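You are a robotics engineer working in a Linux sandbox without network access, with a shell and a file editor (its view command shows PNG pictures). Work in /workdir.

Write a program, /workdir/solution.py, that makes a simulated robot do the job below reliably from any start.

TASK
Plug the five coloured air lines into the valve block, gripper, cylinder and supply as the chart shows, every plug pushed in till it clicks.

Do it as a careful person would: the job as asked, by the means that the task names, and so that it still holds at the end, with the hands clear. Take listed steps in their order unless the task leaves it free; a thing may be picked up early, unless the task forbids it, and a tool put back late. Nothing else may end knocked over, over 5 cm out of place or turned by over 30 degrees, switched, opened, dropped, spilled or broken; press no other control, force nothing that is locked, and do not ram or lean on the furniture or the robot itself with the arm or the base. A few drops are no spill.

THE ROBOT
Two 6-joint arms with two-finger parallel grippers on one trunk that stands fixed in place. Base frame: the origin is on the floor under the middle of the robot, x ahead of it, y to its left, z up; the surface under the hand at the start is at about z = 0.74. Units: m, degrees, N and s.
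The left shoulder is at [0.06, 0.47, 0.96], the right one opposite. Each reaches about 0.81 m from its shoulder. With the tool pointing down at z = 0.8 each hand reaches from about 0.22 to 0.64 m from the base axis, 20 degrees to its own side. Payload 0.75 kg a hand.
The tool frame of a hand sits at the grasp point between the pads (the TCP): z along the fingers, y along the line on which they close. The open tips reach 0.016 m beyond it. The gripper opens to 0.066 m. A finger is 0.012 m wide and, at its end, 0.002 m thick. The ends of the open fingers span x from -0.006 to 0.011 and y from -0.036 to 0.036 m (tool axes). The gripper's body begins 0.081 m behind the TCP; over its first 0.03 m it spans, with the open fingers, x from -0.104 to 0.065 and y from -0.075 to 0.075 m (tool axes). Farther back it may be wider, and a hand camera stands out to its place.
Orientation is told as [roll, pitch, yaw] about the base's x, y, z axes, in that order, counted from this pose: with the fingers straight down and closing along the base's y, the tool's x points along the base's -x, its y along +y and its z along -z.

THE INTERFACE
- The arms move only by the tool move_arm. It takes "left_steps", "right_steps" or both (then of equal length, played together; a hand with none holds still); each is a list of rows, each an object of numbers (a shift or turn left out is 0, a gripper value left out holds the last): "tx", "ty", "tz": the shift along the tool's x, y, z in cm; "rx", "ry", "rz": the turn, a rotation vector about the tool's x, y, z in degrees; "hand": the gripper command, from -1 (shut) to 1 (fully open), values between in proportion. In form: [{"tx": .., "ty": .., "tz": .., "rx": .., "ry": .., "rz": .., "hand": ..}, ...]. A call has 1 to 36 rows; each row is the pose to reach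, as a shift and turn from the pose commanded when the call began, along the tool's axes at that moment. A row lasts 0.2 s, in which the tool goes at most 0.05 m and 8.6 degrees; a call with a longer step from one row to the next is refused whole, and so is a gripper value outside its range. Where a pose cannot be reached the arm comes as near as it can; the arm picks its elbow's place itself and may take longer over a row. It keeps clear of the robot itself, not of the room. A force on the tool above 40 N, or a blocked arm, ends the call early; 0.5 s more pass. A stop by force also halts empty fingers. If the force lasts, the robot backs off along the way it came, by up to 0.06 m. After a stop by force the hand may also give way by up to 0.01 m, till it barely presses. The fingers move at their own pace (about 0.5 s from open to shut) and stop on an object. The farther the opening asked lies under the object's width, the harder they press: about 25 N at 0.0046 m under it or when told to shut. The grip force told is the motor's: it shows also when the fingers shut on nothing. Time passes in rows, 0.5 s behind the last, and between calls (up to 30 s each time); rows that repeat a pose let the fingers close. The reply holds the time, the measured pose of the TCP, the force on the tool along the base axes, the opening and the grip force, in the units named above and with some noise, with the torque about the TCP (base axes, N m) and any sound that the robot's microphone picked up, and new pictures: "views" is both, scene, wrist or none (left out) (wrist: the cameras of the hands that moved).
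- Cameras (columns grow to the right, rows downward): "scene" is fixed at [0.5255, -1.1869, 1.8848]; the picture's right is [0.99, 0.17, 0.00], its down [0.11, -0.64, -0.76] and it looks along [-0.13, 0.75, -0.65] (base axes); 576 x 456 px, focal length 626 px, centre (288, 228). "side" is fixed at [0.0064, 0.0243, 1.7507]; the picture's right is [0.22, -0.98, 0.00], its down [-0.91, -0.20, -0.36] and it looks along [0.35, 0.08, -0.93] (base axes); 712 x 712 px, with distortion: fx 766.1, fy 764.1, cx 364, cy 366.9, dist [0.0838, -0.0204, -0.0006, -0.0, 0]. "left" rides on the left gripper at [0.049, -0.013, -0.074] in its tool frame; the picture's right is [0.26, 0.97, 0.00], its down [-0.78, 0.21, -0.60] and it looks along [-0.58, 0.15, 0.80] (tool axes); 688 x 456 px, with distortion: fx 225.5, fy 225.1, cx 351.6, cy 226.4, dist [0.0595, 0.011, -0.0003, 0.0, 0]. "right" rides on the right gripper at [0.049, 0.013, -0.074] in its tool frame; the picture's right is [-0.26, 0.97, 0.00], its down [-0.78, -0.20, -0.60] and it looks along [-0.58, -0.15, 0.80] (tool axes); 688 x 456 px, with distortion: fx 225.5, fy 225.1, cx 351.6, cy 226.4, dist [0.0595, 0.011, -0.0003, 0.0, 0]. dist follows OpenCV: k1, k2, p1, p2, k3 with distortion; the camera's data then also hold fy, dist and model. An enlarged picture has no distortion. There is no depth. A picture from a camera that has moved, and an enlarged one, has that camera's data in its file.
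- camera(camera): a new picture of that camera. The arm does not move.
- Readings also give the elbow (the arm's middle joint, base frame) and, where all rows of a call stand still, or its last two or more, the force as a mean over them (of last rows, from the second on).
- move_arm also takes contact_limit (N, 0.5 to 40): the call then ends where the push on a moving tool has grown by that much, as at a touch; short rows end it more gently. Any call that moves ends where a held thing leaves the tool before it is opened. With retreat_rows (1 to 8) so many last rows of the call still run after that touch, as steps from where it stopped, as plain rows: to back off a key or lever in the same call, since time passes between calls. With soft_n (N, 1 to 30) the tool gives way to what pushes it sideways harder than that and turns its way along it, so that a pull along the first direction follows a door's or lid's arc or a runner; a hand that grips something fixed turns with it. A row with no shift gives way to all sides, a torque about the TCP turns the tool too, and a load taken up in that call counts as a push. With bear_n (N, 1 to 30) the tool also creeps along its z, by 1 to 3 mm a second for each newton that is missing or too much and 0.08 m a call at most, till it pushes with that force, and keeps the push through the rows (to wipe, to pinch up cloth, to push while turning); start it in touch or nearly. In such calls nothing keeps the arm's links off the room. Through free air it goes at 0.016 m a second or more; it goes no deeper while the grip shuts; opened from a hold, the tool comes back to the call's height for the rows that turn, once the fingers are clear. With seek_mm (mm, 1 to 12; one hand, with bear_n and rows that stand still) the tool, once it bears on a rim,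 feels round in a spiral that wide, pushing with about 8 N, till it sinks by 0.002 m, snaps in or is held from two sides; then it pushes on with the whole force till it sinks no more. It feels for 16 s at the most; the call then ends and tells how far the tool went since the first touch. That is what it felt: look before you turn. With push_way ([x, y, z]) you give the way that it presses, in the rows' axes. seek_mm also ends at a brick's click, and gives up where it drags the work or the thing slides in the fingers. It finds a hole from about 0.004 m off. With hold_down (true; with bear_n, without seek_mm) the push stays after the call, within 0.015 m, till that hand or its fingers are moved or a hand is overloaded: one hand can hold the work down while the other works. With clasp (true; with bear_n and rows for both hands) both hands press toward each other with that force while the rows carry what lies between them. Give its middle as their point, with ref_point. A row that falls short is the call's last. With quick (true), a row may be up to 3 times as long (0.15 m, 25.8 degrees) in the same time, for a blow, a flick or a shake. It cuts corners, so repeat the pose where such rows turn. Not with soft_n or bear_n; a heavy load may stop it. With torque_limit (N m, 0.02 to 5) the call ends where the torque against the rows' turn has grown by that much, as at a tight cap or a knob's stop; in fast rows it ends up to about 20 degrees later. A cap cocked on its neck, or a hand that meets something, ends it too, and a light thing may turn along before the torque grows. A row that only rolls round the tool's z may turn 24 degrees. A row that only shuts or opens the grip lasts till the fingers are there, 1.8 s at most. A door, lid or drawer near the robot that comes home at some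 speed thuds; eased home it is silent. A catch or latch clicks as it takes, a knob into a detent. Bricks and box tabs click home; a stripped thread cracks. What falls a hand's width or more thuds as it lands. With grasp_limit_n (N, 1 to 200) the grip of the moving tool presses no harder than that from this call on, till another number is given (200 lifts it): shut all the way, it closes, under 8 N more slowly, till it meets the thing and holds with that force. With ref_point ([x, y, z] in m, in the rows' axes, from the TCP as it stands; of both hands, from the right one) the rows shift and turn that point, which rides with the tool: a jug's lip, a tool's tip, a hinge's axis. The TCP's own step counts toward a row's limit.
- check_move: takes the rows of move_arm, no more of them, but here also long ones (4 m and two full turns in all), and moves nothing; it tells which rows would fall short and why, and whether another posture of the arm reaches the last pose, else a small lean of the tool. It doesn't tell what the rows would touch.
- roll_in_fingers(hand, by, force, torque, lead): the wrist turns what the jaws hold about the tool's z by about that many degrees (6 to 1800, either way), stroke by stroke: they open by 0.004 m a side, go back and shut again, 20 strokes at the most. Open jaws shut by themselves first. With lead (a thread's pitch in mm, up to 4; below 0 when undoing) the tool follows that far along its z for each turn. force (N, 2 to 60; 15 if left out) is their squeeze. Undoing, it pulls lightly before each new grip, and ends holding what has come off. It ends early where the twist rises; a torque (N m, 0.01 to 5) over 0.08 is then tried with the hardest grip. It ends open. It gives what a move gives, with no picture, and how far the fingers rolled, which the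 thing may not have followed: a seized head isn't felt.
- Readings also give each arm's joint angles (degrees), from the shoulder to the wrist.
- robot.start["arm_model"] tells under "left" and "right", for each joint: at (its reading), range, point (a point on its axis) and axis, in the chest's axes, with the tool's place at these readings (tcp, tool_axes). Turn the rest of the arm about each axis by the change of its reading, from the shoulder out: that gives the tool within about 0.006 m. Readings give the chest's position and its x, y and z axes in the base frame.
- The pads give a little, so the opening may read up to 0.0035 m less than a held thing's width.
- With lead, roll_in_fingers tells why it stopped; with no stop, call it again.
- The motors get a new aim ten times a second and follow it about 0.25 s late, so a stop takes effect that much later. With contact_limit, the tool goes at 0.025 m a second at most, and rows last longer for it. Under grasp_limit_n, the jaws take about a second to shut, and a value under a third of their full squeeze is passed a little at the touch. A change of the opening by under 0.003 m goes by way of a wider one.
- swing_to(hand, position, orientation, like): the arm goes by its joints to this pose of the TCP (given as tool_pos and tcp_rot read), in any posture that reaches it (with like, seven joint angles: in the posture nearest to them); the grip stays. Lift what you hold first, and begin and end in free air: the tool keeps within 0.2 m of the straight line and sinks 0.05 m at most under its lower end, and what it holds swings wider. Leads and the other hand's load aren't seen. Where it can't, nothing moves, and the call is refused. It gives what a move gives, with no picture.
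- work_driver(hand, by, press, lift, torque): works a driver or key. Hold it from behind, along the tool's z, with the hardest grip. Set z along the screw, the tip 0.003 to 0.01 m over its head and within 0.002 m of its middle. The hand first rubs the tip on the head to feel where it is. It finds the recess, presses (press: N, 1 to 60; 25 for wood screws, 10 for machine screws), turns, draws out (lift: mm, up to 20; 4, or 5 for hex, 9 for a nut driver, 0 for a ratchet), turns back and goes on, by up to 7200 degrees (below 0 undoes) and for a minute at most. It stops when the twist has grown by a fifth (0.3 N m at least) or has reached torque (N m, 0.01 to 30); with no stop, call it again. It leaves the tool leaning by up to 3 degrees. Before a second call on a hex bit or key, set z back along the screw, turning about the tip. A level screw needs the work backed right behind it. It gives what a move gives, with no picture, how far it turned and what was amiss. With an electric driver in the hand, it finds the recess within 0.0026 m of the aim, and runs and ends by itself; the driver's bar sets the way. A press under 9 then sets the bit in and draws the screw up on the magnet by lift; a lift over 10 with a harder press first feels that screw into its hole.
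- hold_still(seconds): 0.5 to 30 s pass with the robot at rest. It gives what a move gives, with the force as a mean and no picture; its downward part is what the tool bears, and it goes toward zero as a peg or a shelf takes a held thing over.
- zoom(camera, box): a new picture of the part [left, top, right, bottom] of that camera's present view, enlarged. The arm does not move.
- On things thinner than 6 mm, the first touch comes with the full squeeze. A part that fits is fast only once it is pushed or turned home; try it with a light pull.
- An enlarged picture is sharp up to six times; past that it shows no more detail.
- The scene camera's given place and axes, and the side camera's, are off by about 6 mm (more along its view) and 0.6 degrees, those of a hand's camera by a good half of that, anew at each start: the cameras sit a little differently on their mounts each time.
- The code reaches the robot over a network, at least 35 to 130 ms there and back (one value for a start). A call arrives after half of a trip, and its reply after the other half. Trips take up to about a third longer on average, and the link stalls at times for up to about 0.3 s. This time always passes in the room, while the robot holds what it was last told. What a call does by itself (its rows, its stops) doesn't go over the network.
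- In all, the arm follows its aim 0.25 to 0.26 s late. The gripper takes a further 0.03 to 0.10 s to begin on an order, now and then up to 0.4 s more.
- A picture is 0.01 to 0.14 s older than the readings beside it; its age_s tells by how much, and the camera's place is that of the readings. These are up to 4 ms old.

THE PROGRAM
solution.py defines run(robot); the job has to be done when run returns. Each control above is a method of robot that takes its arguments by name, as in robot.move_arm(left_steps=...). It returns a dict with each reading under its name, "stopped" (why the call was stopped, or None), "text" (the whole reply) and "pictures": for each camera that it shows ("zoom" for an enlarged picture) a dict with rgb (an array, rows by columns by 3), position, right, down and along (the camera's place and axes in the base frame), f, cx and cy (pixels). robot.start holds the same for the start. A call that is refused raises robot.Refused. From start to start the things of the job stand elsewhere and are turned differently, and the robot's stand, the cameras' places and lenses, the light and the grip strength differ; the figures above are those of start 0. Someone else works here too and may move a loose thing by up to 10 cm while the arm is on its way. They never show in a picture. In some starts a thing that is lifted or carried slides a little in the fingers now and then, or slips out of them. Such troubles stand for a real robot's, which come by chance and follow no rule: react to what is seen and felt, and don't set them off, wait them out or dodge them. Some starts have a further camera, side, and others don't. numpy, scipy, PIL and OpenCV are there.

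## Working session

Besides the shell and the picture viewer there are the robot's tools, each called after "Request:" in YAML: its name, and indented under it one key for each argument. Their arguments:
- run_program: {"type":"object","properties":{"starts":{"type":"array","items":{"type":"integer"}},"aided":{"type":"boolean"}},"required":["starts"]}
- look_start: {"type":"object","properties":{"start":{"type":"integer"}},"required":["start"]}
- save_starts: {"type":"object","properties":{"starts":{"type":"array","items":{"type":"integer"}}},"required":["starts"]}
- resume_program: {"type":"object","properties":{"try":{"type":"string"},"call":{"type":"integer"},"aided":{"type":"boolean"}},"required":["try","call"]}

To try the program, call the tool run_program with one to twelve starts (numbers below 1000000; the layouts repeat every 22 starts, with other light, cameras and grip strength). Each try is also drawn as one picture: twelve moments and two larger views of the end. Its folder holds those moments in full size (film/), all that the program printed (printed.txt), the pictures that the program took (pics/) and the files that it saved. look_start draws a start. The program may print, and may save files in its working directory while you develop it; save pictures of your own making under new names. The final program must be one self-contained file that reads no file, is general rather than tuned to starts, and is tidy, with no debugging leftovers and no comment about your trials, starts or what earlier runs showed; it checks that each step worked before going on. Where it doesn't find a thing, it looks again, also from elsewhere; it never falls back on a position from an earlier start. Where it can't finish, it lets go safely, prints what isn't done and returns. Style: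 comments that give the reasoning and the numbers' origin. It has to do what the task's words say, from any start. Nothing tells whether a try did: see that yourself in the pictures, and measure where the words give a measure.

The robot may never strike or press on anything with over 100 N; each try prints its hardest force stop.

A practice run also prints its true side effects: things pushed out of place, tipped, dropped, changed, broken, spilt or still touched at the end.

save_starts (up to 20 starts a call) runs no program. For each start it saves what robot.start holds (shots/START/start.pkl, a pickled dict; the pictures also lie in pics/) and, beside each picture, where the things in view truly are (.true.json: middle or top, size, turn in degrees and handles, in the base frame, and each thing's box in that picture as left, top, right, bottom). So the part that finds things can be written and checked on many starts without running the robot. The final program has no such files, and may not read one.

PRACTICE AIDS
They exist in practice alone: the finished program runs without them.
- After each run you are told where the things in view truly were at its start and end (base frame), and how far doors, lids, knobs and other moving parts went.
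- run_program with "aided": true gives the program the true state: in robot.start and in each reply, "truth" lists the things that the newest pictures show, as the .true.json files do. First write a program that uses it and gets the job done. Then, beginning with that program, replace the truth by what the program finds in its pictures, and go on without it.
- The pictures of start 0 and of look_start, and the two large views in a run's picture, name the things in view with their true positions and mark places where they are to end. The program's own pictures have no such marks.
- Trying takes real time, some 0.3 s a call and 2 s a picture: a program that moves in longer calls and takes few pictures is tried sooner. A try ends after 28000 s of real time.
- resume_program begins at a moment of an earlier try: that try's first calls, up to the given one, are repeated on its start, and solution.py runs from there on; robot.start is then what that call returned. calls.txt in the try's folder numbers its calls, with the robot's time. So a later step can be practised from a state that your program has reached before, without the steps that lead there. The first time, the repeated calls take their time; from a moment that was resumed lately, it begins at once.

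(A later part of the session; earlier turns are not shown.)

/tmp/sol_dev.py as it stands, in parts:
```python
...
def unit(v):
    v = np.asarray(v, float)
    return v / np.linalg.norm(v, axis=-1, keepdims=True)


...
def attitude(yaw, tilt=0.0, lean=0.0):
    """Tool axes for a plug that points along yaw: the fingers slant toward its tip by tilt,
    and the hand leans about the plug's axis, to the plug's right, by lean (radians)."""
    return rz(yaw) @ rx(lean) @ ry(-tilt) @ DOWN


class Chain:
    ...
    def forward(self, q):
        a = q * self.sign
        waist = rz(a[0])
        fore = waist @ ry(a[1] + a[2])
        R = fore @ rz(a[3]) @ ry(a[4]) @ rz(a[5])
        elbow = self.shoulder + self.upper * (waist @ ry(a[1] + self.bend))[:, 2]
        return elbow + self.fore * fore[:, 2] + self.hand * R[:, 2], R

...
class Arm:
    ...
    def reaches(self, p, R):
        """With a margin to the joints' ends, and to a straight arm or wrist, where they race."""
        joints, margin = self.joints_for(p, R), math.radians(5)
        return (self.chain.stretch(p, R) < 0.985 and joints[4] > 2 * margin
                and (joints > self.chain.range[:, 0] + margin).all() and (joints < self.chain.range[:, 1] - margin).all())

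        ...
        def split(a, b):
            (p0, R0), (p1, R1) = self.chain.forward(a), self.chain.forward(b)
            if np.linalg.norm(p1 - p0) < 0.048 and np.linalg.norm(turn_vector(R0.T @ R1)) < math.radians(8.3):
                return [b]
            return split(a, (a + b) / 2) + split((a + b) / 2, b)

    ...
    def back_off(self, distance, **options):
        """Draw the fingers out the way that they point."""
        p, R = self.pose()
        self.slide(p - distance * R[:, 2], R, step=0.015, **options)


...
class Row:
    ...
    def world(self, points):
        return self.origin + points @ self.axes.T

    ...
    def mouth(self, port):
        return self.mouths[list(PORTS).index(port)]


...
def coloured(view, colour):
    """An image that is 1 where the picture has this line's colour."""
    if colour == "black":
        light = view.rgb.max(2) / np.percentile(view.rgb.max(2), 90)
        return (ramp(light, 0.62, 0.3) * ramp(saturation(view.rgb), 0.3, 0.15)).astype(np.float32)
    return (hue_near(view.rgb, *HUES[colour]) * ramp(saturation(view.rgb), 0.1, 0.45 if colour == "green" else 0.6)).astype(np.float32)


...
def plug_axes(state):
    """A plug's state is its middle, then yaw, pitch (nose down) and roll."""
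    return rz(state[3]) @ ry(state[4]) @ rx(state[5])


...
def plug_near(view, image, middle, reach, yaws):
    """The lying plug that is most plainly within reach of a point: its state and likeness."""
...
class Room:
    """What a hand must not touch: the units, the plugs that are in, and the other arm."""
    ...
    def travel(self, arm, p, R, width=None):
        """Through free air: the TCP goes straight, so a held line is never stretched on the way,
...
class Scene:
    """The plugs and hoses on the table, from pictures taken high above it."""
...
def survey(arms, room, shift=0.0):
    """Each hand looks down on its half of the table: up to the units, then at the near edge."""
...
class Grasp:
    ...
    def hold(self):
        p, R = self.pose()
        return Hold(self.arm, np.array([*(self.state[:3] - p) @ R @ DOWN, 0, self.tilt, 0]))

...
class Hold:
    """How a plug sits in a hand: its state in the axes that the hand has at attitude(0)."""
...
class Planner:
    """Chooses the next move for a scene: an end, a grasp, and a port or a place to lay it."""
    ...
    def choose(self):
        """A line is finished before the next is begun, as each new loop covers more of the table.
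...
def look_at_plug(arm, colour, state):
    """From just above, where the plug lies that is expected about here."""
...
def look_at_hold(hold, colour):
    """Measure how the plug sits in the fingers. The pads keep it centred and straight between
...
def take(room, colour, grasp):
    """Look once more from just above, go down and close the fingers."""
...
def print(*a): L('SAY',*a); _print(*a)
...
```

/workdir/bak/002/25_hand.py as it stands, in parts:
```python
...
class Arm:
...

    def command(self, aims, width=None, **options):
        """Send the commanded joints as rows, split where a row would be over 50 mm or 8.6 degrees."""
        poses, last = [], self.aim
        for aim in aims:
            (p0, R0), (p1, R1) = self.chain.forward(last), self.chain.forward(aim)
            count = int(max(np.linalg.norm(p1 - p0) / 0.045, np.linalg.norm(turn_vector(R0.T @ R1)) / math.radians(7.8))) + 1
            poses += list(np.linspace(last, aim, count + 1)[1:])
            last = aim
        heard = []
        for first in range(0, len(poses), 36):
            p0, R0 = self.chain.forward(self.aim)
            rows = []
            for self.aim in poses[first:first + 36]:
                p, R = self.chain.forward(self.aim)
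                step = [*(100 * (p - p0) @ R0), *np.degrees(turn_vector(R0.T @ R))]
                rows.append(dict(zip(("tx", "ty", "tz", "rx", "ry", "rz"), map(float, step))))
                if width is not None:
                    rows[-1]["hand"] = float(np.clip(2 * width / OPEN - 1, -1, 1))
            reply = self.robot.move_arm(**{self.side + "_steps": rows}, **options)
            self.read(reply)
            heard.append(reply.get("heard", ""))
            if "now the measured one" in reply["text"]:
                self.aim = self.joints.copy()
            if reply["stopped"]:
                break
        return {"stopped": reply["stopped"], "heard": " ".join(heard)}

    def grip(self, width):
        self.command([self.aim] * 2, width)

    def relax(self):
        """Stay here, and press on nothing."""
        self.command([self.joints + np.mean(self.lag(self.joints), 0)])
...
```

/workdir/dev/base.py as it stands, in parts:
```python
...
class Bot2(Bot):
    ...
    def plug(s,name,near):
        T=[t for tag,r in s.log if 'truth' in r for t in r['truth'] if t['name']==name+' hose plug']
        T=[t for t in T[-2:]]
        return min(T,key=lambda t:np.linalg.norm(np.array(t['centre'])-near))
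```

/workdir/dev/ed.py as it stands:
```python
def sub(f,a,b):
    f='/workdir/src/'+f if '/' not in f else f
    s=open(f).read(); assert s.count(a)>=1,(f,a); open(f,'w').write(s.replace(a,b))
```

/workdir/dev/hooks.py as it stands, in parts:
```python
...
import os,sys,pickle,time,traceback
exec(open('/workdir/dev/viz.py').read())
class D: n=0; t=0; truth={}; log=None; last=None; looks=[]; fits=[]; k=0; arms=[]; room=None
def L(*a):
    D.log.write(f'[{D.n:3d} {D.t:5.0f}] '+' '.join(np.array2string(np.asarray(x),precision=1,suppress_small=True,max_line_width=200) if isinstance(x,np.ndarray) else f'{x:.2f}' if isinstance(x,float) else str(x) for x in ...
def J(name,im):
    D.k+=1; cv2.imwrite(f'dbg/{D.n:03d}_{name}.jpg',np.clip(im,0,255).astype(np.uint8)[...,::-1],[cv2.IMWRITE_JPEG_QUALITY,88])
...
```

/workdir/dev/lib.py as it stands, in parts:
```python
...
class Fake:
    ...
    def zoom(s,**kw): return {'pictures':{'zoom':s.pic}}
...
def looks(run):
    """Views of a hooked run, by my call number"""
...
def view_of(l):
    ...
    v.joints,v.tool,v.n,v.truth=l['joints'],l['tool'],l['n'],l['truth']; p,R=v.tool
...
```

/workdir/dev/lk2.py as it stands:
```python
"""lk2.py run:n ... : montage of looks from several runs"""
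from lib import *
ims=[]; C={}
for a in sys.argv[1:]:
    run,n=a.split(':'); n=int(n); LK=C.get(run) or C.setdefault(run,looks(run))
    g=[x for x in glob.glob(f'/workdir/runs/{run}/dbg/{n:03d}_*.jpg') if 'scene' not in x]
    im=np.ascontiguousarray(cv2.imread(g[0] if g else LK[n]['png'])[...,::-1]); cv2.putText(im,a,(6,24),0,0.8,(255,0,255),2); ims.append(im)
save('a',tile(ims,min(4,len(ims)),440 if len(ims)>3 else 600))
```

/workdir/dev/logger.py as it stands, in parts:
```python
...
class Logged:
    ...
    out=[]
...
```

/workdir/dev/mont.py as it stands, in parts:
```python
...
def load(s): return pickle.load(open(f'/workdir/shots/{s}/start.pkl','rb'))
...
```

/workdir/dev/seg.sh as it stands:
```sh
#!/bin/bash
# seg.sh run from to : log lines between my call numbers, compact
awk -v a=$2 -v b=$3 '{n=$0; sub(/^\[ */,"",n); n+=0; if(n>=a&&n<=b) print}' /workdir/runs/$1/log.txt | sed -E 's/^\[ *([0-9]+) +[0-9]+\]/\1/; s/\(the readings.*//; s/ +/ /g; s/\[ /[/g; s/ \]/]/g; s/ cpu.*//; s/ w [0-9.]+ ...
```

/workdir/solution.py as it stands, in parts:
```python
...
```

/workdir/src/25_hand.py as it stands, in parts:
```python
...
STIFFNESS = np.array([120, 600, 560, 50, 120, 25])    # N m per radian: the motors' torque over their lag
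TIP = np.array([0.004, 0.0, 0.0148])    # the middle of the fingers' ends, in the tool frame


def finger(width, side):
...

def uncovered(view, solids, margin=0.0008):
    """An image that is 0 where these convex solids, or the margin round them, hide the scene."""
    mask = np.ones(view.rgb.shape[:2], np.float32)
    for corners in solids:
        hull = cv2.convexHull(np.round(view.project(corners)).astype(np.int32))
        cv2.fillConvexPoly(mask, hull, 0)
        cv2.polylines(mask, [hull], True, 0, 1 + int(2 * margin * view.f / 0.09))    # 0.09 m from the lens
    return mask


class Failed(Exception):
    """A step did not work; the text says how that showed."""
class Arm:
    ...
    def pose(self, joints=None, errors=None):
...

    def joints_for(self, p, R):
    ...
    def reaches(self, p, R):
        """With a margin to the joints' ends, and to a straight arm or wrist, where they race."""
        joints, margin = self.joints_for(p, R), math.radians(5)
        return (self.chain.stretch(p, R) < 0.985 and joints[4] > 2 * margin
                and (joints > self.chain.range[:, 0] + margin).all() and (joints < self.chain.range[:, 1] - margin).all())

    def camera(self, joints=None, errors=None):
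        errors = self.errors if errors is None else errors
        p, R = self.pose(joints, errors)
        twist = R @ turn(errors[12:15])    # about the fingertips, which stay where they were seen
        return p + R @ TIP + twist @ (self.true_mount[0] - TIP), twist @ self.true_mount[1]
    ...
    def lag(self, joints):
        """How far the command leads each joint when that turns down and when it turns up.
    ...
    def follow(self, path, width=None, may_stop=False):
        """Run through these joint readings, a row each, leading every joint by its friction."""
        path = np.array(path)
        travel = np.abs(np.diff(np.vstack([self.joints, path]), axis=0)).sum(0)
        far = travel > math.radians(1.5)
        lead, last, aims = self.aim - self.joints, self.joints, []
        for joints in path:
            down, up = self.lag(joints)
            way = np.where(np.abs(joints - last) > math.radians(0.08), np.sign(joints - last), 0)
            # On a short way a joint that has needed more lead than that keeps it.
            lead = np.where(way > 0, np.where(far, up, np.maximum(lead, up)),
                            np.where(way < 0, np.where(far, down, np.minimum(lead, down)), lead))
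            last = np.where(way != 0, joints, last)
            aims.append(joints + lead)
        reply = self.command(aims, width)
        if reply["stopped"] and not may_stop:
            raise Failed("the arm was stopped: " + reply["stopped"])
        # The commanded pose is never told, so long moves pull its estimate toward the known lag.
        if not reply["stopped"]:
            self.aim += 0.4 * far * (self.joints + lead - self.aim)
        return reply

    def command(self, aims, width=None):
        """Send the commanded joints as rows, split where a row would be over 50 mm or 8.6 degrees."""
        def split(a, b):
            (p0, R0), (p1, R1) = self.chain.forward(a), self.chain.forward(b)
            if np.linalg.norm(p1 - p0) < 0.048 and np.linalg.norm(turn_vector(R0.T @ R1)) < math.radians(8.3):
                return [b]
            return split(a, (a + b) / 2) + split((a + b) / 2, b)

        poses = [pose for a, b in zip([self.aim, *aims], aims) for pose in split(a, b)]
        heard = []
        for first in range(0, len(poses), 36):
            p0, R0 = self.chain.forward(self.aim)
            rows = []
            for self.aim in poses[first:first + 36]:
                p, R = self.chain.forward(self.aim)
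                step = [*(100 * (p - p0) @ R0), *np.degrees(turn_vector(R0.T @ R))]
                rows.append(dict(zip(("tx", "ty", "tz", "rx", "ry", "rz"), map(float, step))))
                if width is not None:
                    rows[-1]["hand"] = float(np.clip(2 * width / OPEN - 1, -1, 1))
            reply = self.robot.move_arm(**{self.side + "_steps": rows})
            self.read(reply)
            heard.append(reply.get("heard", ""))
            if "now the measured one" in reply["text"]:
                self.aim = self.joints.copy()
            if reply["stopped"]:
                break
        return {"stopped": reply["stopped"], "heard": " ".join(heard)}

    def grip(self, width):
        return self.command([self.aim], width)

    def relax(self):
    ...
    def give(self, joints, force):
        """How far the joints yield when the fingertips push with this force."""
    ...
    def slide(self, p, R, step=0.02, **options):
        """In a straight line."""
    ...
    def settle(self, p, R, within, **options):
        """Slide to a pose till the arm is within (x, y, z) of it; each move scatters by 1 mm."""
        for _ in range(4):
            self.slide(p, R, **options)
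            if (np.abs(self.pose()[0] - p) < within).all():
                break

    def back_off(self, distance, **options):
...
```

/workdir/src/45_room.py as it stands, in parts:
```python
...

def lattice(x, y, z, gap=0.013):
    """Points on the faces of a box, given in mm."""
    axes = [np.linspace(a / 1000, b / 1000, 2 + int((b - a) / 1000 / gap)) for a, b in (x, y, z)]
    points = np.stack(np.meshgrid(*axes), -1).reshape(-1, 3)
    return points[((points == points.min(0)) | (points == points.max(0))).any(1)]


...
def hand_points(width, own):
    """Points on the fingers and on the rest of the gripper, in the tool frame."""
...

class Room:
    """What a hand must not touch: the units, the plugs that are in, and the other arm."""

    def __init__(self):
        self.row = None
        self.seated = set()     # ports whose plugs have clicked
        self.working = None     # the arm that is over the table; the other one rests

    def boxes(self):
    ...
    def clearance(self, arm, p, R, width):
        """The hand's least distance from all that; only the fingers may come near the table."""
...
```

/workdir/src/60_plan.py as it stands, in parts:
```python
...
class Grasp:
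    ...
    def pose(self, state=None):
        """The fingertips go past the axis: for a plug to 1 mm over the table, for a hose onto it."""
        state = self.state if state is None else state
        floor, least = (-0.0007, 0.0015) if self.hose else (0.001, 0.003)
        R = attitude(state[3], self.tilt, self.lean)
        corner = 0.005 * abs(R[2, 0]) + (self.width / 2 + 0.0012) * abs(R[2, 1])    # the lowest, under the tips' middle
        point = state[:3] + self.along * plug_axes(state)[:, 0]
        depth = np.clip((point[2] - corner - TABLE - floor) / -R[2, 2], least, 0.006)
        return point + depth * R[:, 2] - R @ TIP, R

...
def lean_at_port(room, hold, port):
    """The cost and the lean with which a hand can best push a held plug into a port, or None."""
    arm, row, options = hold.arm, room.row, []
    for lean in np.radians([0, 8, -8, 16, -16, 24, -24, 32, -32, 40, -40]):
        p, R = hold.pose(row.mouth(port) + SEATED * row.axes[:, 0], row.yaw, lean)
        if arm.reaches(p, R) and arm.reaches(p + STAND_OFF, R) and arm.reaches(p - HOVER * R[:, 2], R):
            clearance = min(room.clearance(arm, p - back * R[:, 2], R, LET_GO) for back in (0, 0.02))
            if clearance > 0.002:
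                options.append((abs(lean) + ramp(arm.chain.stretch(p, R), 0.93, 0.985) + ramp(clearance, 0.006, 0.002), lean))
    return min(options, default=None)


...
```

```bash
cd /workdir
cat dev/ed.py; cat > /tmp/e.py <<'E'
import sys; sys.path.insert(0,'/workdir/dev')
from ed import sub
import re
# ---- hand model moves before the arm
room=open('/workdir/src/45_room.py').read()
a=room.index('def lattice'); b=room.index('class Room')
model=room[a:b]
open('/workdir/src/45_room.py','w').write(room[:a]+room[b:])
sub('25_hand','def uncovered(',model+'def uncovered(')
sub('25_hand','''the middle of the fingers' ends, in the tool frame
''','''the middle of the fingers' ends, in the tool frame
PLATFORM = np.array([0.163, 0.82])      # x and z of the edge of the robot's own platform
''')
sub('25_hand','''        """With a margin to the joints' ends, and to a straight arm or wrist, where they race."""
        joints, margin = self.joints_for(p, R), math.radians(5)
''','''        """With a margin to the joints' ends, and to a straight arm or wrist, where they race.
        The robot also keeps the hand, as it reads it, 20 mm from its platform."""
        joints, margin = self.joints_for(p, R), math.radians(5)
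        if p[0] < 0.33 and p[2] < 0.88:
            read, axes = self.chain.forward(joints)
            points = np.vstack(hand_points(0.026, self.own)) @ axes.T + read
            if np.linalg.norm(np.maximum(points[:, ::2] - PLATFORM, 0), axis=1).min() < 0.02:
                return False
''')
sub('25_hand','''            raise Failed("the arm was stopped: " + reply["stopped"])''','''            raise Failed("the arm was stopped")''')
sub('25_hand','''    def command(self, aims, width=None):''','''    def command(self, aims, width=None, **options):''')
sub('25_hand','''            reply = self.robot.move_arm(**{self.side + "_steps": rows})
            self.read(reply)
            heard.append(reply.get("heard", ""))
            if "now the measured one" in reply["text"]:
                self.aim = self.joints.copy()
            if reply["stopped"]:
                break
        return {"stopped": reply["stopped"], "heard": " ".join(heard)}

    def grip(self, width):
        return self.command([self.aim], width)
''','''            reply = self.robot.move_arm(**{self.side + "_steps": rows}, **options)
            self.read(reply)
            heard.append(reply.get("heard", ""))
            if "now the measured one" in reply["text"]:
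                self.aim = self.joints.copy()
            elif "out of reach" in reply["text"] and np.abs(self.aim - self.joints).max() > math.radians(1.5):
                self.aim = self.joints + np.mean(self.lag(self.joints), 0)
            if reply["stopped"]:
                break
        return {"stopped": reply["stopped"], "heard": " ".join(heard)}

    def grip(self, width, force=200):
        return self.command([self.aim], width, grasp_limit_n=force)
''')
sub('25_hand','''        """Slide to a pose till the arm is within (x, y, z) of it; each move scatters by 1 mm."""
        for _ in range(4):
            self.slide(p, R, **options)
            if (np.abs(self.pose()[0] - p) < within).all():
                break
''','''        """Slide to a pose till the arm is within (x, y, z) of it, as each move scatters by 1 mm,
        or till the table bears the fingers: friction alone reads under 8 N upward."""
        for _ in range(4):
            self.slide(p, R, **options)
            if self.force[2] > 16:
                self.command([self.aim + self.give(self.joints, [0, 0, self.force[2] - 12])])
                break
            if self.force[2] > 9 or (np.abs(self.pose()[0] - p) < within).all():
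                break
''')
sub('60_plan','''        """The fingertips go past the axis: for a plug to 1 mm over the table, for a hose onto it."""
        state = self.state if state is None else state
        floor, least = (-0.0007, 0.0015) if self.hose else (0.001, 0.003)
        R = attitude(state[3], self.tilt, self.lean)
        corner = 0.005 * abs(R[2, 0]) + (self.width / 2 + 0.0012) * abs(R[2, 1])    # the lowest, under the tips' middle
        point = state[:3] + self.along * plug_axes(state)[:, 0]
        depth = np.clip((point[2] - corner - TABLE - floor) / -R[2, 2], least, 0.006)
''','''        """The shut fingers' lowest corner just meets the table; for a hose it bears on it."""
        state = self.state if state is None else state
        floor, half = (-0.001, 0.003) if self.hose else (0, 0.008)
        R = attitude(state[3], self.tilt, self.lean)
        corner = 0.0013 + 0.0078 * abs(R[2, 0]) + half * abs(R[2, 1])    # under TIP, as touches tell
        point = state[:3] + self.along * plug_axes(state)[:, 0]
        depth = min((point[2] - corner - TABLE - floor) / -R[2, 2], 0.006)
''')
sub('60_plan','''            clearance = min(room.clearance(arm, p - back * R[:, 2], R, LET_GO) for back in (0, 0.02))
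''','''            clearance = min(room.clearance(arm, p - back * R[:, 2], R, width) for back, width in ((0, 0.013), (0, LET_GO), (0.02, LET_GO)))
''')
E
python3 /tmp/e.py; grep -n "def hand_points" -B12 src/25_hand.py | head -30
```

```text
def sub(f,a,b):
    f='/workdir/src/'+f if '/' not in f else f
    s=open(f).read(); assert s.count(a)>=1,(f,a); open(f,'w').write(s.replace(a,b))Traceback (most recent call last):
  File "/tmp/e.py", line 9, in <module>
    sub('25_hand','def uncovered(',model+'def uncovered(')
    ~~~^^^^^^^^^^^^^^^^^^^^^^^^^^^^^^^^^^^^^^^^^^^^^^^^^^^
  File "/workdir/dev/ed.py", line 3, in sub
    s=open(f).read(); assert s.count(a)>=1,(f,a); open(f,'w').write(s.replace(a,b))
      ~~~~^^^
FileNotFoundError: [Errno 2] No such file or directory: '/workdir/src/25_hand'
```

```bash
cd /workdir; ls bak/003 | head -3; cp bak/003/45_room.py src/ 2>/dev/null || cp bak/003/src/45_room.py src/; cat > dev/ed.py <<'E'
def sub(f,a,b):
    f='/workdir/src/'+f.replace('.py','')+'.py' if '/' not in f else f
    s=open(f).read(); assert s.count(a)>=1,(f,a); open(f,'w').write(s.replace(a,b))
E
python3 /tmp/e.py; grep -c "def hand_points" src/25_hand.py src/45_room.py; cd dev; python3 lk2.py 014_start7:250 014_start2:245 014_start11:238; ./seg.sh 014_start7 247 250
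```

```text
00_head.py
05_job.py
10_arm.py
src/25_hand.py:1
src/45_room.py:0
247 scene [240, 242, 245, 247] yel:LL435 gre:SS425 blu:SS440 red:SL430 bla:SS430
247 MOVE red plug right [-200.1 -149.] 92 t/l [20. -10.] w/a [22. 1.] -> C
250 hover like 0.85 share 0.42 moved [2.4 4.3 -0.] [-1. 0. -0.3] vs truth [-0.9 2.6 -0.]
```

View /workdir/v/a.png

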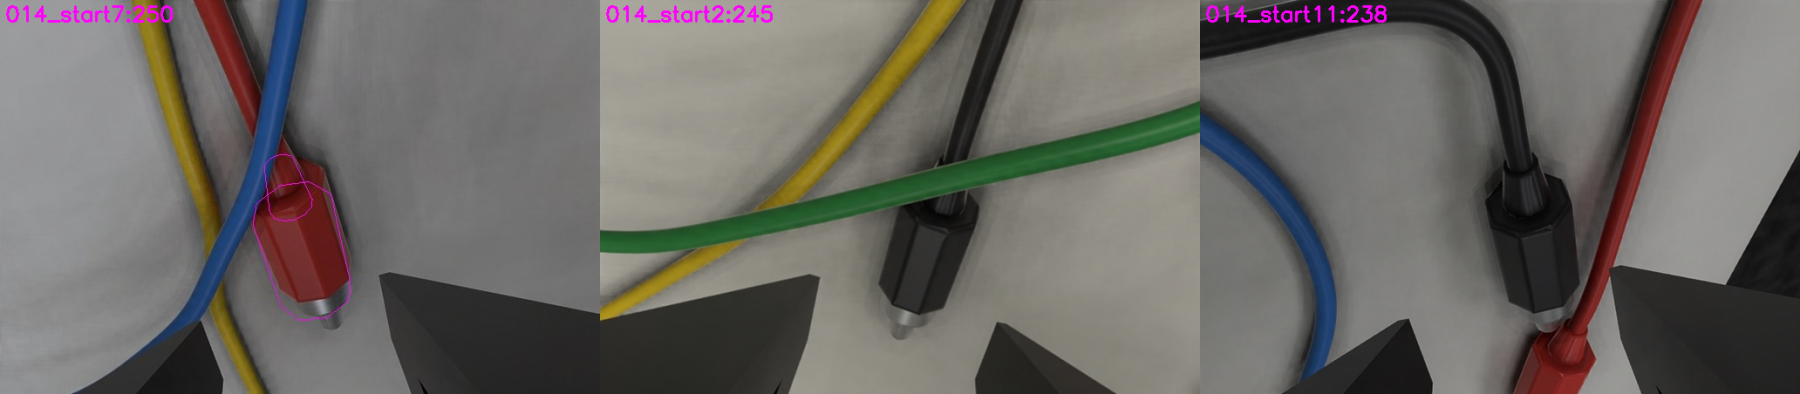

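```bash
cd /workdir; cat > /tmp/e.py <<'E'
import sys; sys.path.insert(0,'/workdir/dev')
from ed import sub
sub('40_plugs','''def turned(profile''','''def sight_of(view, colour):
    """A view as fit_outline takes it: the fingers and hoses of other colours may hide the plug."""
    others = np.max([coloured(view, other) for other in HUES if other != colour], 0) > 0.4
    return view, coloured(view, colour), view.seen * ~ndimage.maximum_filter(others, 7)


def turned(profile''')
sub('70_work','''    view = arm.look(HOVER_BOX)
    image = coloured(view, colour)
    rough, likeness = plug_near(view, image, state, 0.01, state[3] + np.radians([-20, -10, 0, 10, 20]))
    exact, share = fit_outline([(view, image, view.seen)], plug_parts, rough,
                               np.array([0.002, 0.002, 0.0007, 0.1, 0.05, 0.1]), (0.003, 0.002, 0.0015, 0.001, 0.001))
    if likeness < 0.4 or np.linalg.norm(rough[:2] - state[:2]) > 0.009:
        raise Failed(f"the {colour} plug is not where it was seen")
    return exact if share > 0.4 else rough
''','''    sight = sight_of(arm.look(HOVER_BOX), colour)
    rough, likeness = plug_near(*sight[:2], state, 0.014, state[3] + np.radians([-20, -10, 0, 10, 20]))
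    if likeness < 0.5:
        raise Failed(f"the {colour} plug is not where it was seen")
    # The likeness is vague along the plug, so the outline is fitted from several places there.
    starts = [rough + [*along * plug_axes(rough)[:, 0], 0, 0, 0] for along in (0, -0.004, 0.004)]
    exact, share = max((fit_outline([sight], plug_parts, start, np.array([0.002, 0.002, 0.001, 0.1, 0.05, 0.1]),
                                    (0.003, 0.002, 0.0015, 0.001, 0.001)) for start in starts), key=lambda fit: fit[1])
    return exact if share > 0.4 else rough
''')
sub('70_work','''    sights = [(view, coloured(view, colour), view.seen)]
''','''    sights = [sight_of(view, colour)]
''')
E
python3 /tmp/e.py; cd dev; cat > t_hover.py <<'E'
from lib import *
import re
rnd=np.random.default_rng(0); F=fit_outline; rec=[]
def fit_outline(*a):
    r=F(*a); rec.append(r[1]); return r
class A:
    def look(s,b): return s.v
for run in sys.argv[1:]:
    LK=looks(run); mv=None; out=[]
    for l in open(f'/workdir/runs/{run}/log.txt'):
        n=int(l[1:].split()[0]) if l[0]=='[' else 0
        if ' MOVE ' in l: mv=l
        if n>620: break
        if ' hover like' in l or 'plug is not where' in l:
            col=mv.split('MOVE')[1].split()[0]; v=view_of(LK[n]); a=A(); a.v=v
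            tip=v.tool[0]+v.tool[1]@(TIP+[0,0,0.045])
            T=min([t for t in v.truth if t['name'].startswith(col)],key=lambda t:np.linalg.norm(t['centre']-tip))
            yaw=np.radians(float(mv.split(']')[2].split()[0]))
            st=np.array([*tip[:2]+rnd.uniform(-0.004,0.004,2),LYING_Z,yaw,0,0]); rec.clear()
            try: x=look_at_plug(a,col,st); out.append((n,col,LK[n]['side'],(x[:3]-T['centre'])*1e3,max(rec)))
            except Failed: print(run,n,col,'FAIL',T['centre'])
    med=np.median([o[3] for o in out],0)
    print(run,len(out),'med',med,'odd:',[(o[0],o[1][:3],o[2][0],(o[3]-med).round(1).tolist(),round(float(o[4]),2)) for o in out if np.abs(o[3]-med).max()>3.5 or o[4]<0.65])
E
time python3 t_hover.py 014_start{0,2,3,4,6,7,11}
```

```text
Traceback (most recent call last):
  File "/workdir/dev/t_hover.py", line 20, in <module>
    try: x=look_at_plug(a,col,st); out.append((n,col,LK[n]['side'],(x[:3]-T['centre'])*1e3,max(rec)))
                                                                                           ~~~^^^^^
ValueError: max() iterable argument is empty

real	0m0.618s
user	0m0.735s
sys	0m0.071s
```

```bash
cd /workdir/dev; sed -i 's/^class A:/import lib; lib.fit_outline=fit_outline\nclass A:/' t_hover.py; time python3 t_hover.py 014_start{0,2,3,4,6,7,11}
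```

```text
014_start0 575 red FAIL [0.228, -0.006, 0.747]
014_start0 19 med [ 0.45 -6.09  0.16] odd: [(47, 'bla', 'r', [-7.8, 0.4, -0.4], 0.81), (300, 'red', 'r', [-7.2, 3.8, 0.1], 0.91), (323, 'red', 'r', [-6.9, 4.4, -0.1], 1.0), (433, 'red', 'r', [-5.8, 3.7, 0.1], 0.87), (474, 'red', 'r', [-5.6, 3.8, 0.1], 0.87), (553, 'red', 'r', [-1.4, 4.5, 0.3], 0.91)]
014_start2 15 med [-1.12  4.87 -0.16] odd: [(385, 'blu', 'l', [5.0, -0.2, 0.4], 0.9), (408, 'blu', 'l', [4.8, 0.0, 0.2], 0.9)]
014_start3 16 med [ 3.86 -1.29  0.03] odd: [(172, 'bla', 'r', [-0.4, -0.8, 0.1], 0.6), (185, 'bla', 'r', [-0.7, -1.2, 0.2], 0.59)]
014_start4 12 med [ 0.64  0.66 -0.36] odd: []
014_start6 11 med [ 4.44  1.74 -0.01] odd: []
014_start7 11 med [-0.73 -2.5  -0.09] odd: []
014_start11 15 med [ 8.19 -3.58 -0.27] odd: []
real	0m19.442s
user	0m19.022s
sys	0m0.620s
```

```bash
cd /workdir/dev; cat > t_hold.py <<'E'
from lib import *
import re,lib
F=fit_outline; rec=[]
def fo(*a):
    r=F(*a); rec.append(r[1]); return r
lib.fit_outline=fo
class A:
    def look(s,b): return s.v
g=lambda s:[np.array(list(map(float,x.split()))) for x in re.findall(r'\[([-\d. ]+)\]',s[10:])]
for run in sys.argv[1:]:
    LK=looks(run); mv=None; out=[]; k=0; sh=[]
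    for l in open(f'/workdir/runs/{run}/log.txt'):
        n=int(l[1:].split()[0]) if l[0]=='[' else 0
        if ' MOVE ' in l: mv=l; h=None
        if n>620: break
        if ' hold share' in l:
            col=mv.split('MOVE')[1].split()[0]; v=view_of(LK[n]); a=A(); a.v=v
            old=np.r_[g(l)[0]/1e3,np.radians(g(l)[1])]
            if h is None:
                t,ln=np.radians(g(mv)[1]); h=Hold(a,np.array([0,0,-0.012,0,t,0])); h.state[[0,2]]=old[[0,2]]+[0.001,0.001]
            rec.clear()
            try: look_at_hold(h,col)
            except Failed: out.append((n,'FAIL')); continue
            d=np.r_[(h.state-old)[:3]*1e3,np.degrees(h.state-old)[3:]]; k+=1; sh.append(rec[-1])
            if np.abs(d[:3]).max()>0.8 or abs(d[4])>3: out.append((n,col[:3],d[[0,1,2,4]].round(1).tolist(),round(float(rec[-1]),2)))
    print(run,k,'share min %.2f med %.2f'%(min(sh),np.median(sh)),out)
E
time python3 t_hold.py 014_start{0,2,3,4,6,7,11}
```

```text
014_start0 20 share min 0.73 med 0.79 [(377, 'yel', [0.0, 0.0, -0.2, 4.6], 0.74), (385, 'yel', [0.2, 0.1, -0.6, 7.7], 0.75), (411, 'yel', [-0.7, -0.1, 1.1, -0.2], 0.82)]
014_start2 24 share min 0.74 med 0.80 [(144, 'yel', [1.0, -0.0, -0.5, 3.9], 0.79), (490, 'red', [-2.3, -0.2, 1.4, -15.8], 0.87), (519, 'red', [-2.4, -0.6, 4.5, 11.9], 0.75), (522, 'red', [-2.4, -0.7, 4.4, 10.1], 0.75), (530, 'red', [-2.3, -0.7, 4.5, 9.8], 0.74)]
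014_start3 28 share min 0.70 med 0.78 [(129, 'bla', [-0.1, -0.0, 0.2, 3.4], 0.79), (344, 'red', [-0.0, -0.1, 0.2, 3.2], 0.78)]
014_start4 26 share min 0.73 med 0.80 [(109, 'bla', [-0.4, 0.3, 1.0, 0.5], 0.78), (112, 'bla', [-0.6, 0.1, 1.0, 1.5], 0.8), (368, 'gre', [-0.5, 0.1, 1.0, -0.3], 0.83), (371, 'gre', [-2.5, 0.1, 0.4, -19.0], 0.86), (373, 'gre', [0.7, 0.1, -1.0, -1.3], 0.85), (375, 'gre', [-4.3, 0.1, 2.2, -22.3], 0.86), (377, 'gre', [0.7, 0.1, -1.1, -1.7], 0.86)]
014_start6 19 share min 0.40 med 0.79 [(218, 'bla', [0.6, -0.0, -2.1, -0.9], 0.4), (221, 'FAIL'), (232, 'FAIL'), (241, 'FAIL'), (249, 'FAIL'), (329, 'blu', [-0.2, -0.1, 0.9, 0.1], 0.78)]
014_start7 25 share min 0.56 med 0.78 [(170, 'blu', [-0.4, -0.0, 1.1, 0.6], 0.78), (255, 'red', [-2.8, 0.5, 4.4, -3.3], 0.57), (258, 'red', [-2.5, 0.6, 4.7, -2.3], 0.56), (270, 'red', [-2.8, 0.6, 5.0, -2.1], 0.56), (283, 'red', [-2.9, 0.5, 5.2, -1.6], 0.56), (295, 'red', [-3.2, 0.5, 5.4, -2.3], 0.57)]
014_start11 23 share min 0.70 med 0.78 [(118, 'blu', [-0.2, -0.1, 0.8, -0.3], 0.78), (260, 'bla', [-0.4, -0.0, 1.0, 0.2], 0.77)]
real	0m28.610s
user	0m28.167s
sys	0m0.523s
```

```bash
cd /workdir/dev; ./seg.sh 014_start6 205 255 | grep -E "MOVE|hold|pushed|grip"; ./seg.sh 014_start2 507 536 | grep -E "MOVE|hold|pushed|grip";  python3 lk2.py 014_start6:218 014_start6:221 014_start6:249 014_start2:490 014_start2:519 014_start2:522 014_start7:255 014_start0:385
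```

```text
205 MOVE black plug right [-228.4 -151.6] 130 t/l [28. -20.] w/a [18. -7.] -> D
216 grip 0.00 -> 14.60 tip z 5.36 F [-7.4 -16. 10.1]
218 hold share 0.43 [4.6 -0. -17.] [-0. 28.4 -0.2] vs truth [3.2 -3.5 1.1]
221 hold share 0.44 [4.4 -0. -17.2] [-0. 28.6 -0.4] vs truth [0.6 3.2 3.1]
228 pushed False
232 hold share 0.43 [4.5 -0. -17.3] [-0. 29.5 -0.7] vs truth [0.2 3.6 2.]
237 pushed False
241 hold share 0.67 [4.3 0.1 -17.9] [-0.2 29.7 -1.2] vs truth [-0.8 1.5 2.8]
245 pushed False
249 hold share 0.77 [6.6 0.3 -22.8] [-0.1 29.9 -1.8] vs truth [4.1 1.9 0.7]
507 MOVE red plug left [-161.1 -157.2] 94 t/l [20. -10.] w/a [22. -3.] -> C
517 grip 0.00 -> 13.80 tip z 5.83 F [-2.9 2.9 25.9]
519 hold share 0.63 [-3.2 0.4 -10.5] [-0.4 22.8 -0.2] vs truth [-0.1 3.8 1.]
522 hold share 0.77 [-3. 0.4 -10.6] [-0.5 24.4 0.2] vs truth [1.1 8.4 0.2]
526 pushed False
530 hold share 0.81 [-3. 0.4 -10.9] [-0.5 24.7 0.9] vs truth [0.6 7.9 0.3]
535 pushed True
```

View /workdir/v/a.png

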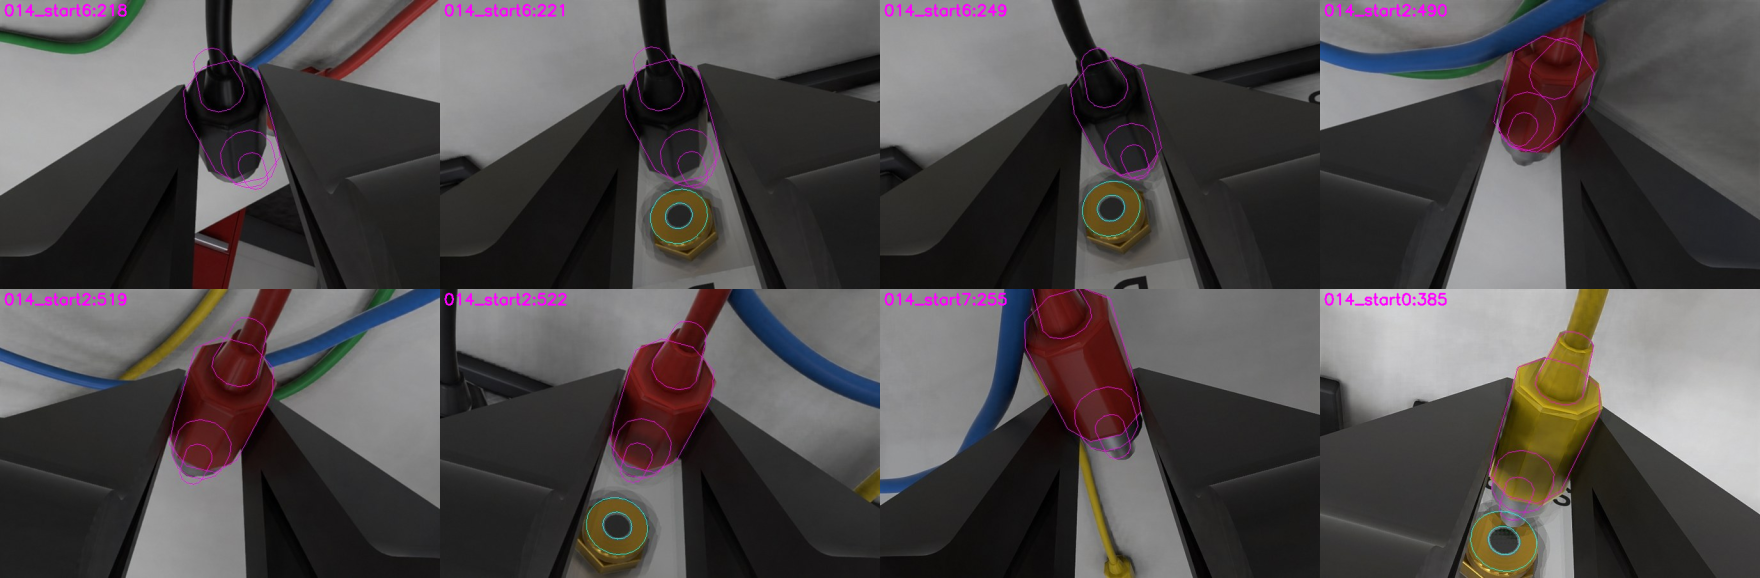

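```bash
cd /workdir; cat > /tmp/e.py <<'E'
import sys; sys.path.insert(0,'/workdir/dev')
from ed import sub
sub('70_work','''    """Measure how the plug sits in the fingers. The pads keep it centred and straight between
    them, so it can only slide and pitch; if it has, the fit is begun from several such states."""''','''    """Measure how the plug sits in the fingers: by its flats or by its edges. The pads keep it
    centred and straight, so it can only slide and pitch; if it plainly has, the fit is begun anew."""''')
sub('70_work','''    state, share = fit(hold.state)
    if share < 0.65:
        for x, z, pitch in itertools.product((0, 0.005, -0.005), (0, 0.003, -0.003), np.radians([0, 18, -18])):
            other, other_share = fit(hold.state + [x, 0, z, 0, pitch, 0])
            if other_share > share + 0.03:
                state, share = other, other_share
        state, share = fit(state)
''','''    best = lambda changes: max((fit(hold.state + change) for change in changes), key=lambda result: result[1])
    state, share = best([0, 0, 0, 0, 0, roll] for roll in (0, math.pi / 8))
    if share < 0.6:
        other = fit(best([x, 0, z, 0, pitch, 0] for x in (0, 0.005, -0.005) for z in (0, 0.003, -0.003) for pitch in (0, 0.3, -0.3))[0])
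        if other[1] > share + 0.1:
            state, share = other
''')
sub('60_plan','''                    if gap > -0.001:
''','''                    if gap > -0.001 and grasp.depth() > (0.0015 if along < -0.005 else -0.0015):
''')
sub('60_plan','''    def pose(self, state=None):
        """The shut fingers' lowest corner just meets the table; for a hose it bears on it."""
        state = self.state if state is None else state
        floor, half = (-0.001, 0.003) if self.hose else (0, 0.008)
        R = attitude(state[3], self.tilt, self.lean)
        corner = 0.0013 + 0.0078 * abs(R[2, 0]) + half * abs(R[2, 1])    # under TIP, as touches tell
        point = state[:3] + self.along * plug_axes(state)[:, 0]
        depth = min((point[2] - corner - TABLE - floor) / -R[2, 2], 0.006)
        return point + depth * R[:, 2] - R @ TIP, R
''','''    def depth(self):
        """How far the tips go past the axis: till the shut fingers' lowest corner meets the table.
        For a hose they bear on it."""
        floor, half = (-0.001, 0.003) if self.hose else (0, 0.008)
        up = np.abs(attitude(0, self.tilt, self.lean)[2])
        return min((self.state[2] - TABLE - floor - 0.0013 - up[:2] @ [0.0078, half]) / up[2], 0.006)

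    def pose(self, state=None):
        state = self.state if state is None else state
        R = attitude(state[3], self.tilt, self.lean)
        return state[:3] + self.along * plug_axes(state)[:, 0] + self.depth() * R[:, 2] - R @ TIP, R
''')
sub('70_work','''    arm.grip(0)
    # The pads give about 1 mm on the 14 mm plug and on the 5 mm hose.
    if abs(arm.width - (0.004 if grasp.hose else 0.0133)) > 0.002:
''','''    # A hose is held lightly: if it snags, it slips out before it pulls a plug from its port (10 N).
    stopped = arm.grip(0, 3 if grasp.hose else 200)["stopped"]
    # The pads give up to 2 mm on the 14 mm plug and up to 3.5 mm on the 5 mm hose.
    if stopped or abs(arm.width - (0.0035 if grasp.hose else 0.0133)) > 0.0022:
''')
sub('80_run','''        arm.back_off(HOVER, may_stop=True)''','''        arm.back_off(HOVER, may_stop=True)''')
E
python3 /tmp/e.py; cd dev; python3 t_hold.py 014_start{0,2,3,4,7} ; cat build.py; cat > x_res.py <<'E'
# resume helper: restores the calibration of a hooked run at its scene n
def restore(robot,run,n):
    S=pickle.load(open(f'/workdir/runs/{run}/dbg/{n:03d}_state.pkl','rb'))
    class F: start=pickle.load(open('/workdir/shots/0/start.pkl','rb'))
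    arms=[]
    for dd in S['arms']:
        a=Arm(F,dd['side']); a.__dict__.update(dd); a.robot=robot; arms.append(a)
    robot.start=dict(F.start,pictures={s:dict(cx=dd.get('middle',351.6)) for s in('left','right')})
    room=Room(); room.row=Row(*S['row']); room.seated=S['seated']
    room.working=max(arms,key=lambda a:np.linalg.norm(a.pose()[0]-a.rest[0]))
    D.arms=arms; D.room=room
    return arms,room
def snap(robot,name):
    r=robot.zoom(camera='scene',box=[170,20,450,360]); J(name,r['pictures']['zoom']['rgb'])
E
cat > x_hang.py <<'E'
exec(open('/workdir/dev/x_res.py').read())
def _run(robot):
    arms,room=restore(robot,'014_start2',441)
    sc=Scene(survey(arms,room),room); end,g,goal=Planner(sc,arms,[]).choose()
    arm=g.arm; take(room,end.colour,g); hold=g.hold()
    p,R=arm.pose(); arm.back_off(0.06); look_at_hold(hold,end.colour)
    top=p+[0,-0.08,0.47]; L('reach',arm.reaches(top,R))
    for t in (0.3,0.55,0.8,1.0):
        arm.slide(p+t*(top-p),R,step=0.03); snap(robot,'s'); L('up',t,arm.force,[np.array(x['centre'])*1e3 for x in D.truth if x['name']=='red hose plug'])
    for k in range(3):
        robot.hold_still(seconds=0.5); snap(robot,'s');  L('hang',[np.array(x['centre'])*1e3 for x in D.truth if x['name']=='red hose plug'])
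    look_at_hold(hold,end.colour)
    T=room.row.world(np.array([-0.15,-0.64,0])); port=room.row.mouth('C')+STAND_OFF
    yaw=math.atan2(*(port-T)[1::-1])
    way=unit((port-T)*[1,1,0])
    for a in (80,65,50,35,20):
        a=math.radians(a); m=T+0.36*math.cos(a)*way*(np.linalg.norm((port-T)[:2])/0.36)+[0,0,0.44*math.sin(a)]
        P=hold.pose(m,yaw*(0.3 if a>0.6 else 0.1),0); L('reach',arm.reaches(*P)); room.travel(arm,*P); snap(robot,'s'); L('down',[np.array(x['centre'])*1e3 for x in D.truth if x['name']=='red hose plug'])
    room.travel(arm,*hold.pose(port,room.row.yaw,0)); snap(robot,'s'); look_at_hold(hold,end.colour)
E
cd ..; python3 dev/build.py dev dev/x_hang.py; tail -30 solution.py | head -12
```

```text
014_start0 20 share min 0.60 med 0.72 [(377, 'yel', [0.0, 0.0, -0.2, 4.6], 0.72), (385, 'yel', [0.2, 0.1, -0.6, 7.7], 0.72), (411, 'yel', [-0.7, -0.1, 1.1, -0.2], 0.69)]
014_start2 24 share min 0.70 med 0.75 [(144, 'yel', [1.1, 0.0, -0.7, 4.3], 0.79), (490, 'red', [-0.8, 0.0, 0.2, -14.9], 0.74), (519, 'red', [-1.4, -0.5, 2.8, 10.9], 0.76), (522, 'red', [-1.7, -0.5, 2.9, 8.6], 0.81), (530, 'red', [-1.7, -0.4, 3.3, 7.9], 0.75)]
014_start3 28 share min 0.65 med 0.74 [(129, 'bla', [-0.1, -0.0, 0.2, 3.4], 0.75), (344, 'red', [-0.0, -0.1, 0.2, 3.2], 0.76)]
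014_start4 26 share min 0.69 med 0.76 [(109, 'bla', [-0.4, 0.3, 1.0, 0.5], 0.72), (112, 'bla', [-0.6, 0.1, 1.0, 1.5], 0.74), (368, 'gre', [-0.5, 0.1, 1.0, -0.3], 0.69), (371, 'gre', [-2.5, 0.1, 0.4, -19.0], 0.76), (373, 'gre', [0.7, 0.1, -1.0, -1.3], 0.81), (375, 'gre', [-4.3, 0.1, 2.2, -22.3], 0.82), (377, 'gre', [0.7, 0.1, -1.1, -1.7], 0.82)]
014_start7 25 share min 0.55 med 0.73 [(170, 'blu', [-0.4, -0.0, 1.1, 0.6], 0.7), (270, 'red', [-3.1, 0.1, 5.1, -16.0], 0.68), (283, 'red', [-3.1, -0.0, 5.3, -15.7], 0.55), (295, 'red', [-3.3, -0.0, 5.5, -16.6], 0.56)]
"""build.py [dev [extra.py]] : src/*.py -> solution.py; with dev the hooks are appended"""
import glob,sys,re
s=''.join(open(f).read().rstrip('\n')+'\n\n\n' for f in sorted(glob.glob('/workdir/src/*.py')))
s=re.sub(r'\n{4,}','\n\n\n',s).rstrip('\n')+'\n'
if len(sys.argv)>1:
    s+='\n\n'+open('/workdir/dev/hooks.py').read()
    for f in sys.argv[2:]: s+='\n\n'+open(f).read()
compile(s,'solution.py','exec'); open('/workdir/solution.py','w').write(s); print(len(s.splitlines()),'lines')
1548 lines
hook(Arm,'settle',_settle)
_print=print
def print(*a): L('SAY',*a); _print(*a)
_run=run
def run(robot):
    os.makedirs('dbg',exist_ok=True); D.log=open('log.txt','w'); D.n=0; D.t=0; t=time.time()
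    try: _run(Proxy(robot))
    except BaseException: L('CRASH',traceback.format_exc()); raise
    finally: L('end; real',time.time()-t,'cpu',time.process_time(),'MB',__import__('resource').getrusage(0).ru_maxrss//1024,'began',time.strftime('%H:%M',time.gmtime(t)))


exec(open('/workdir/dev/x_res.py').read())
```

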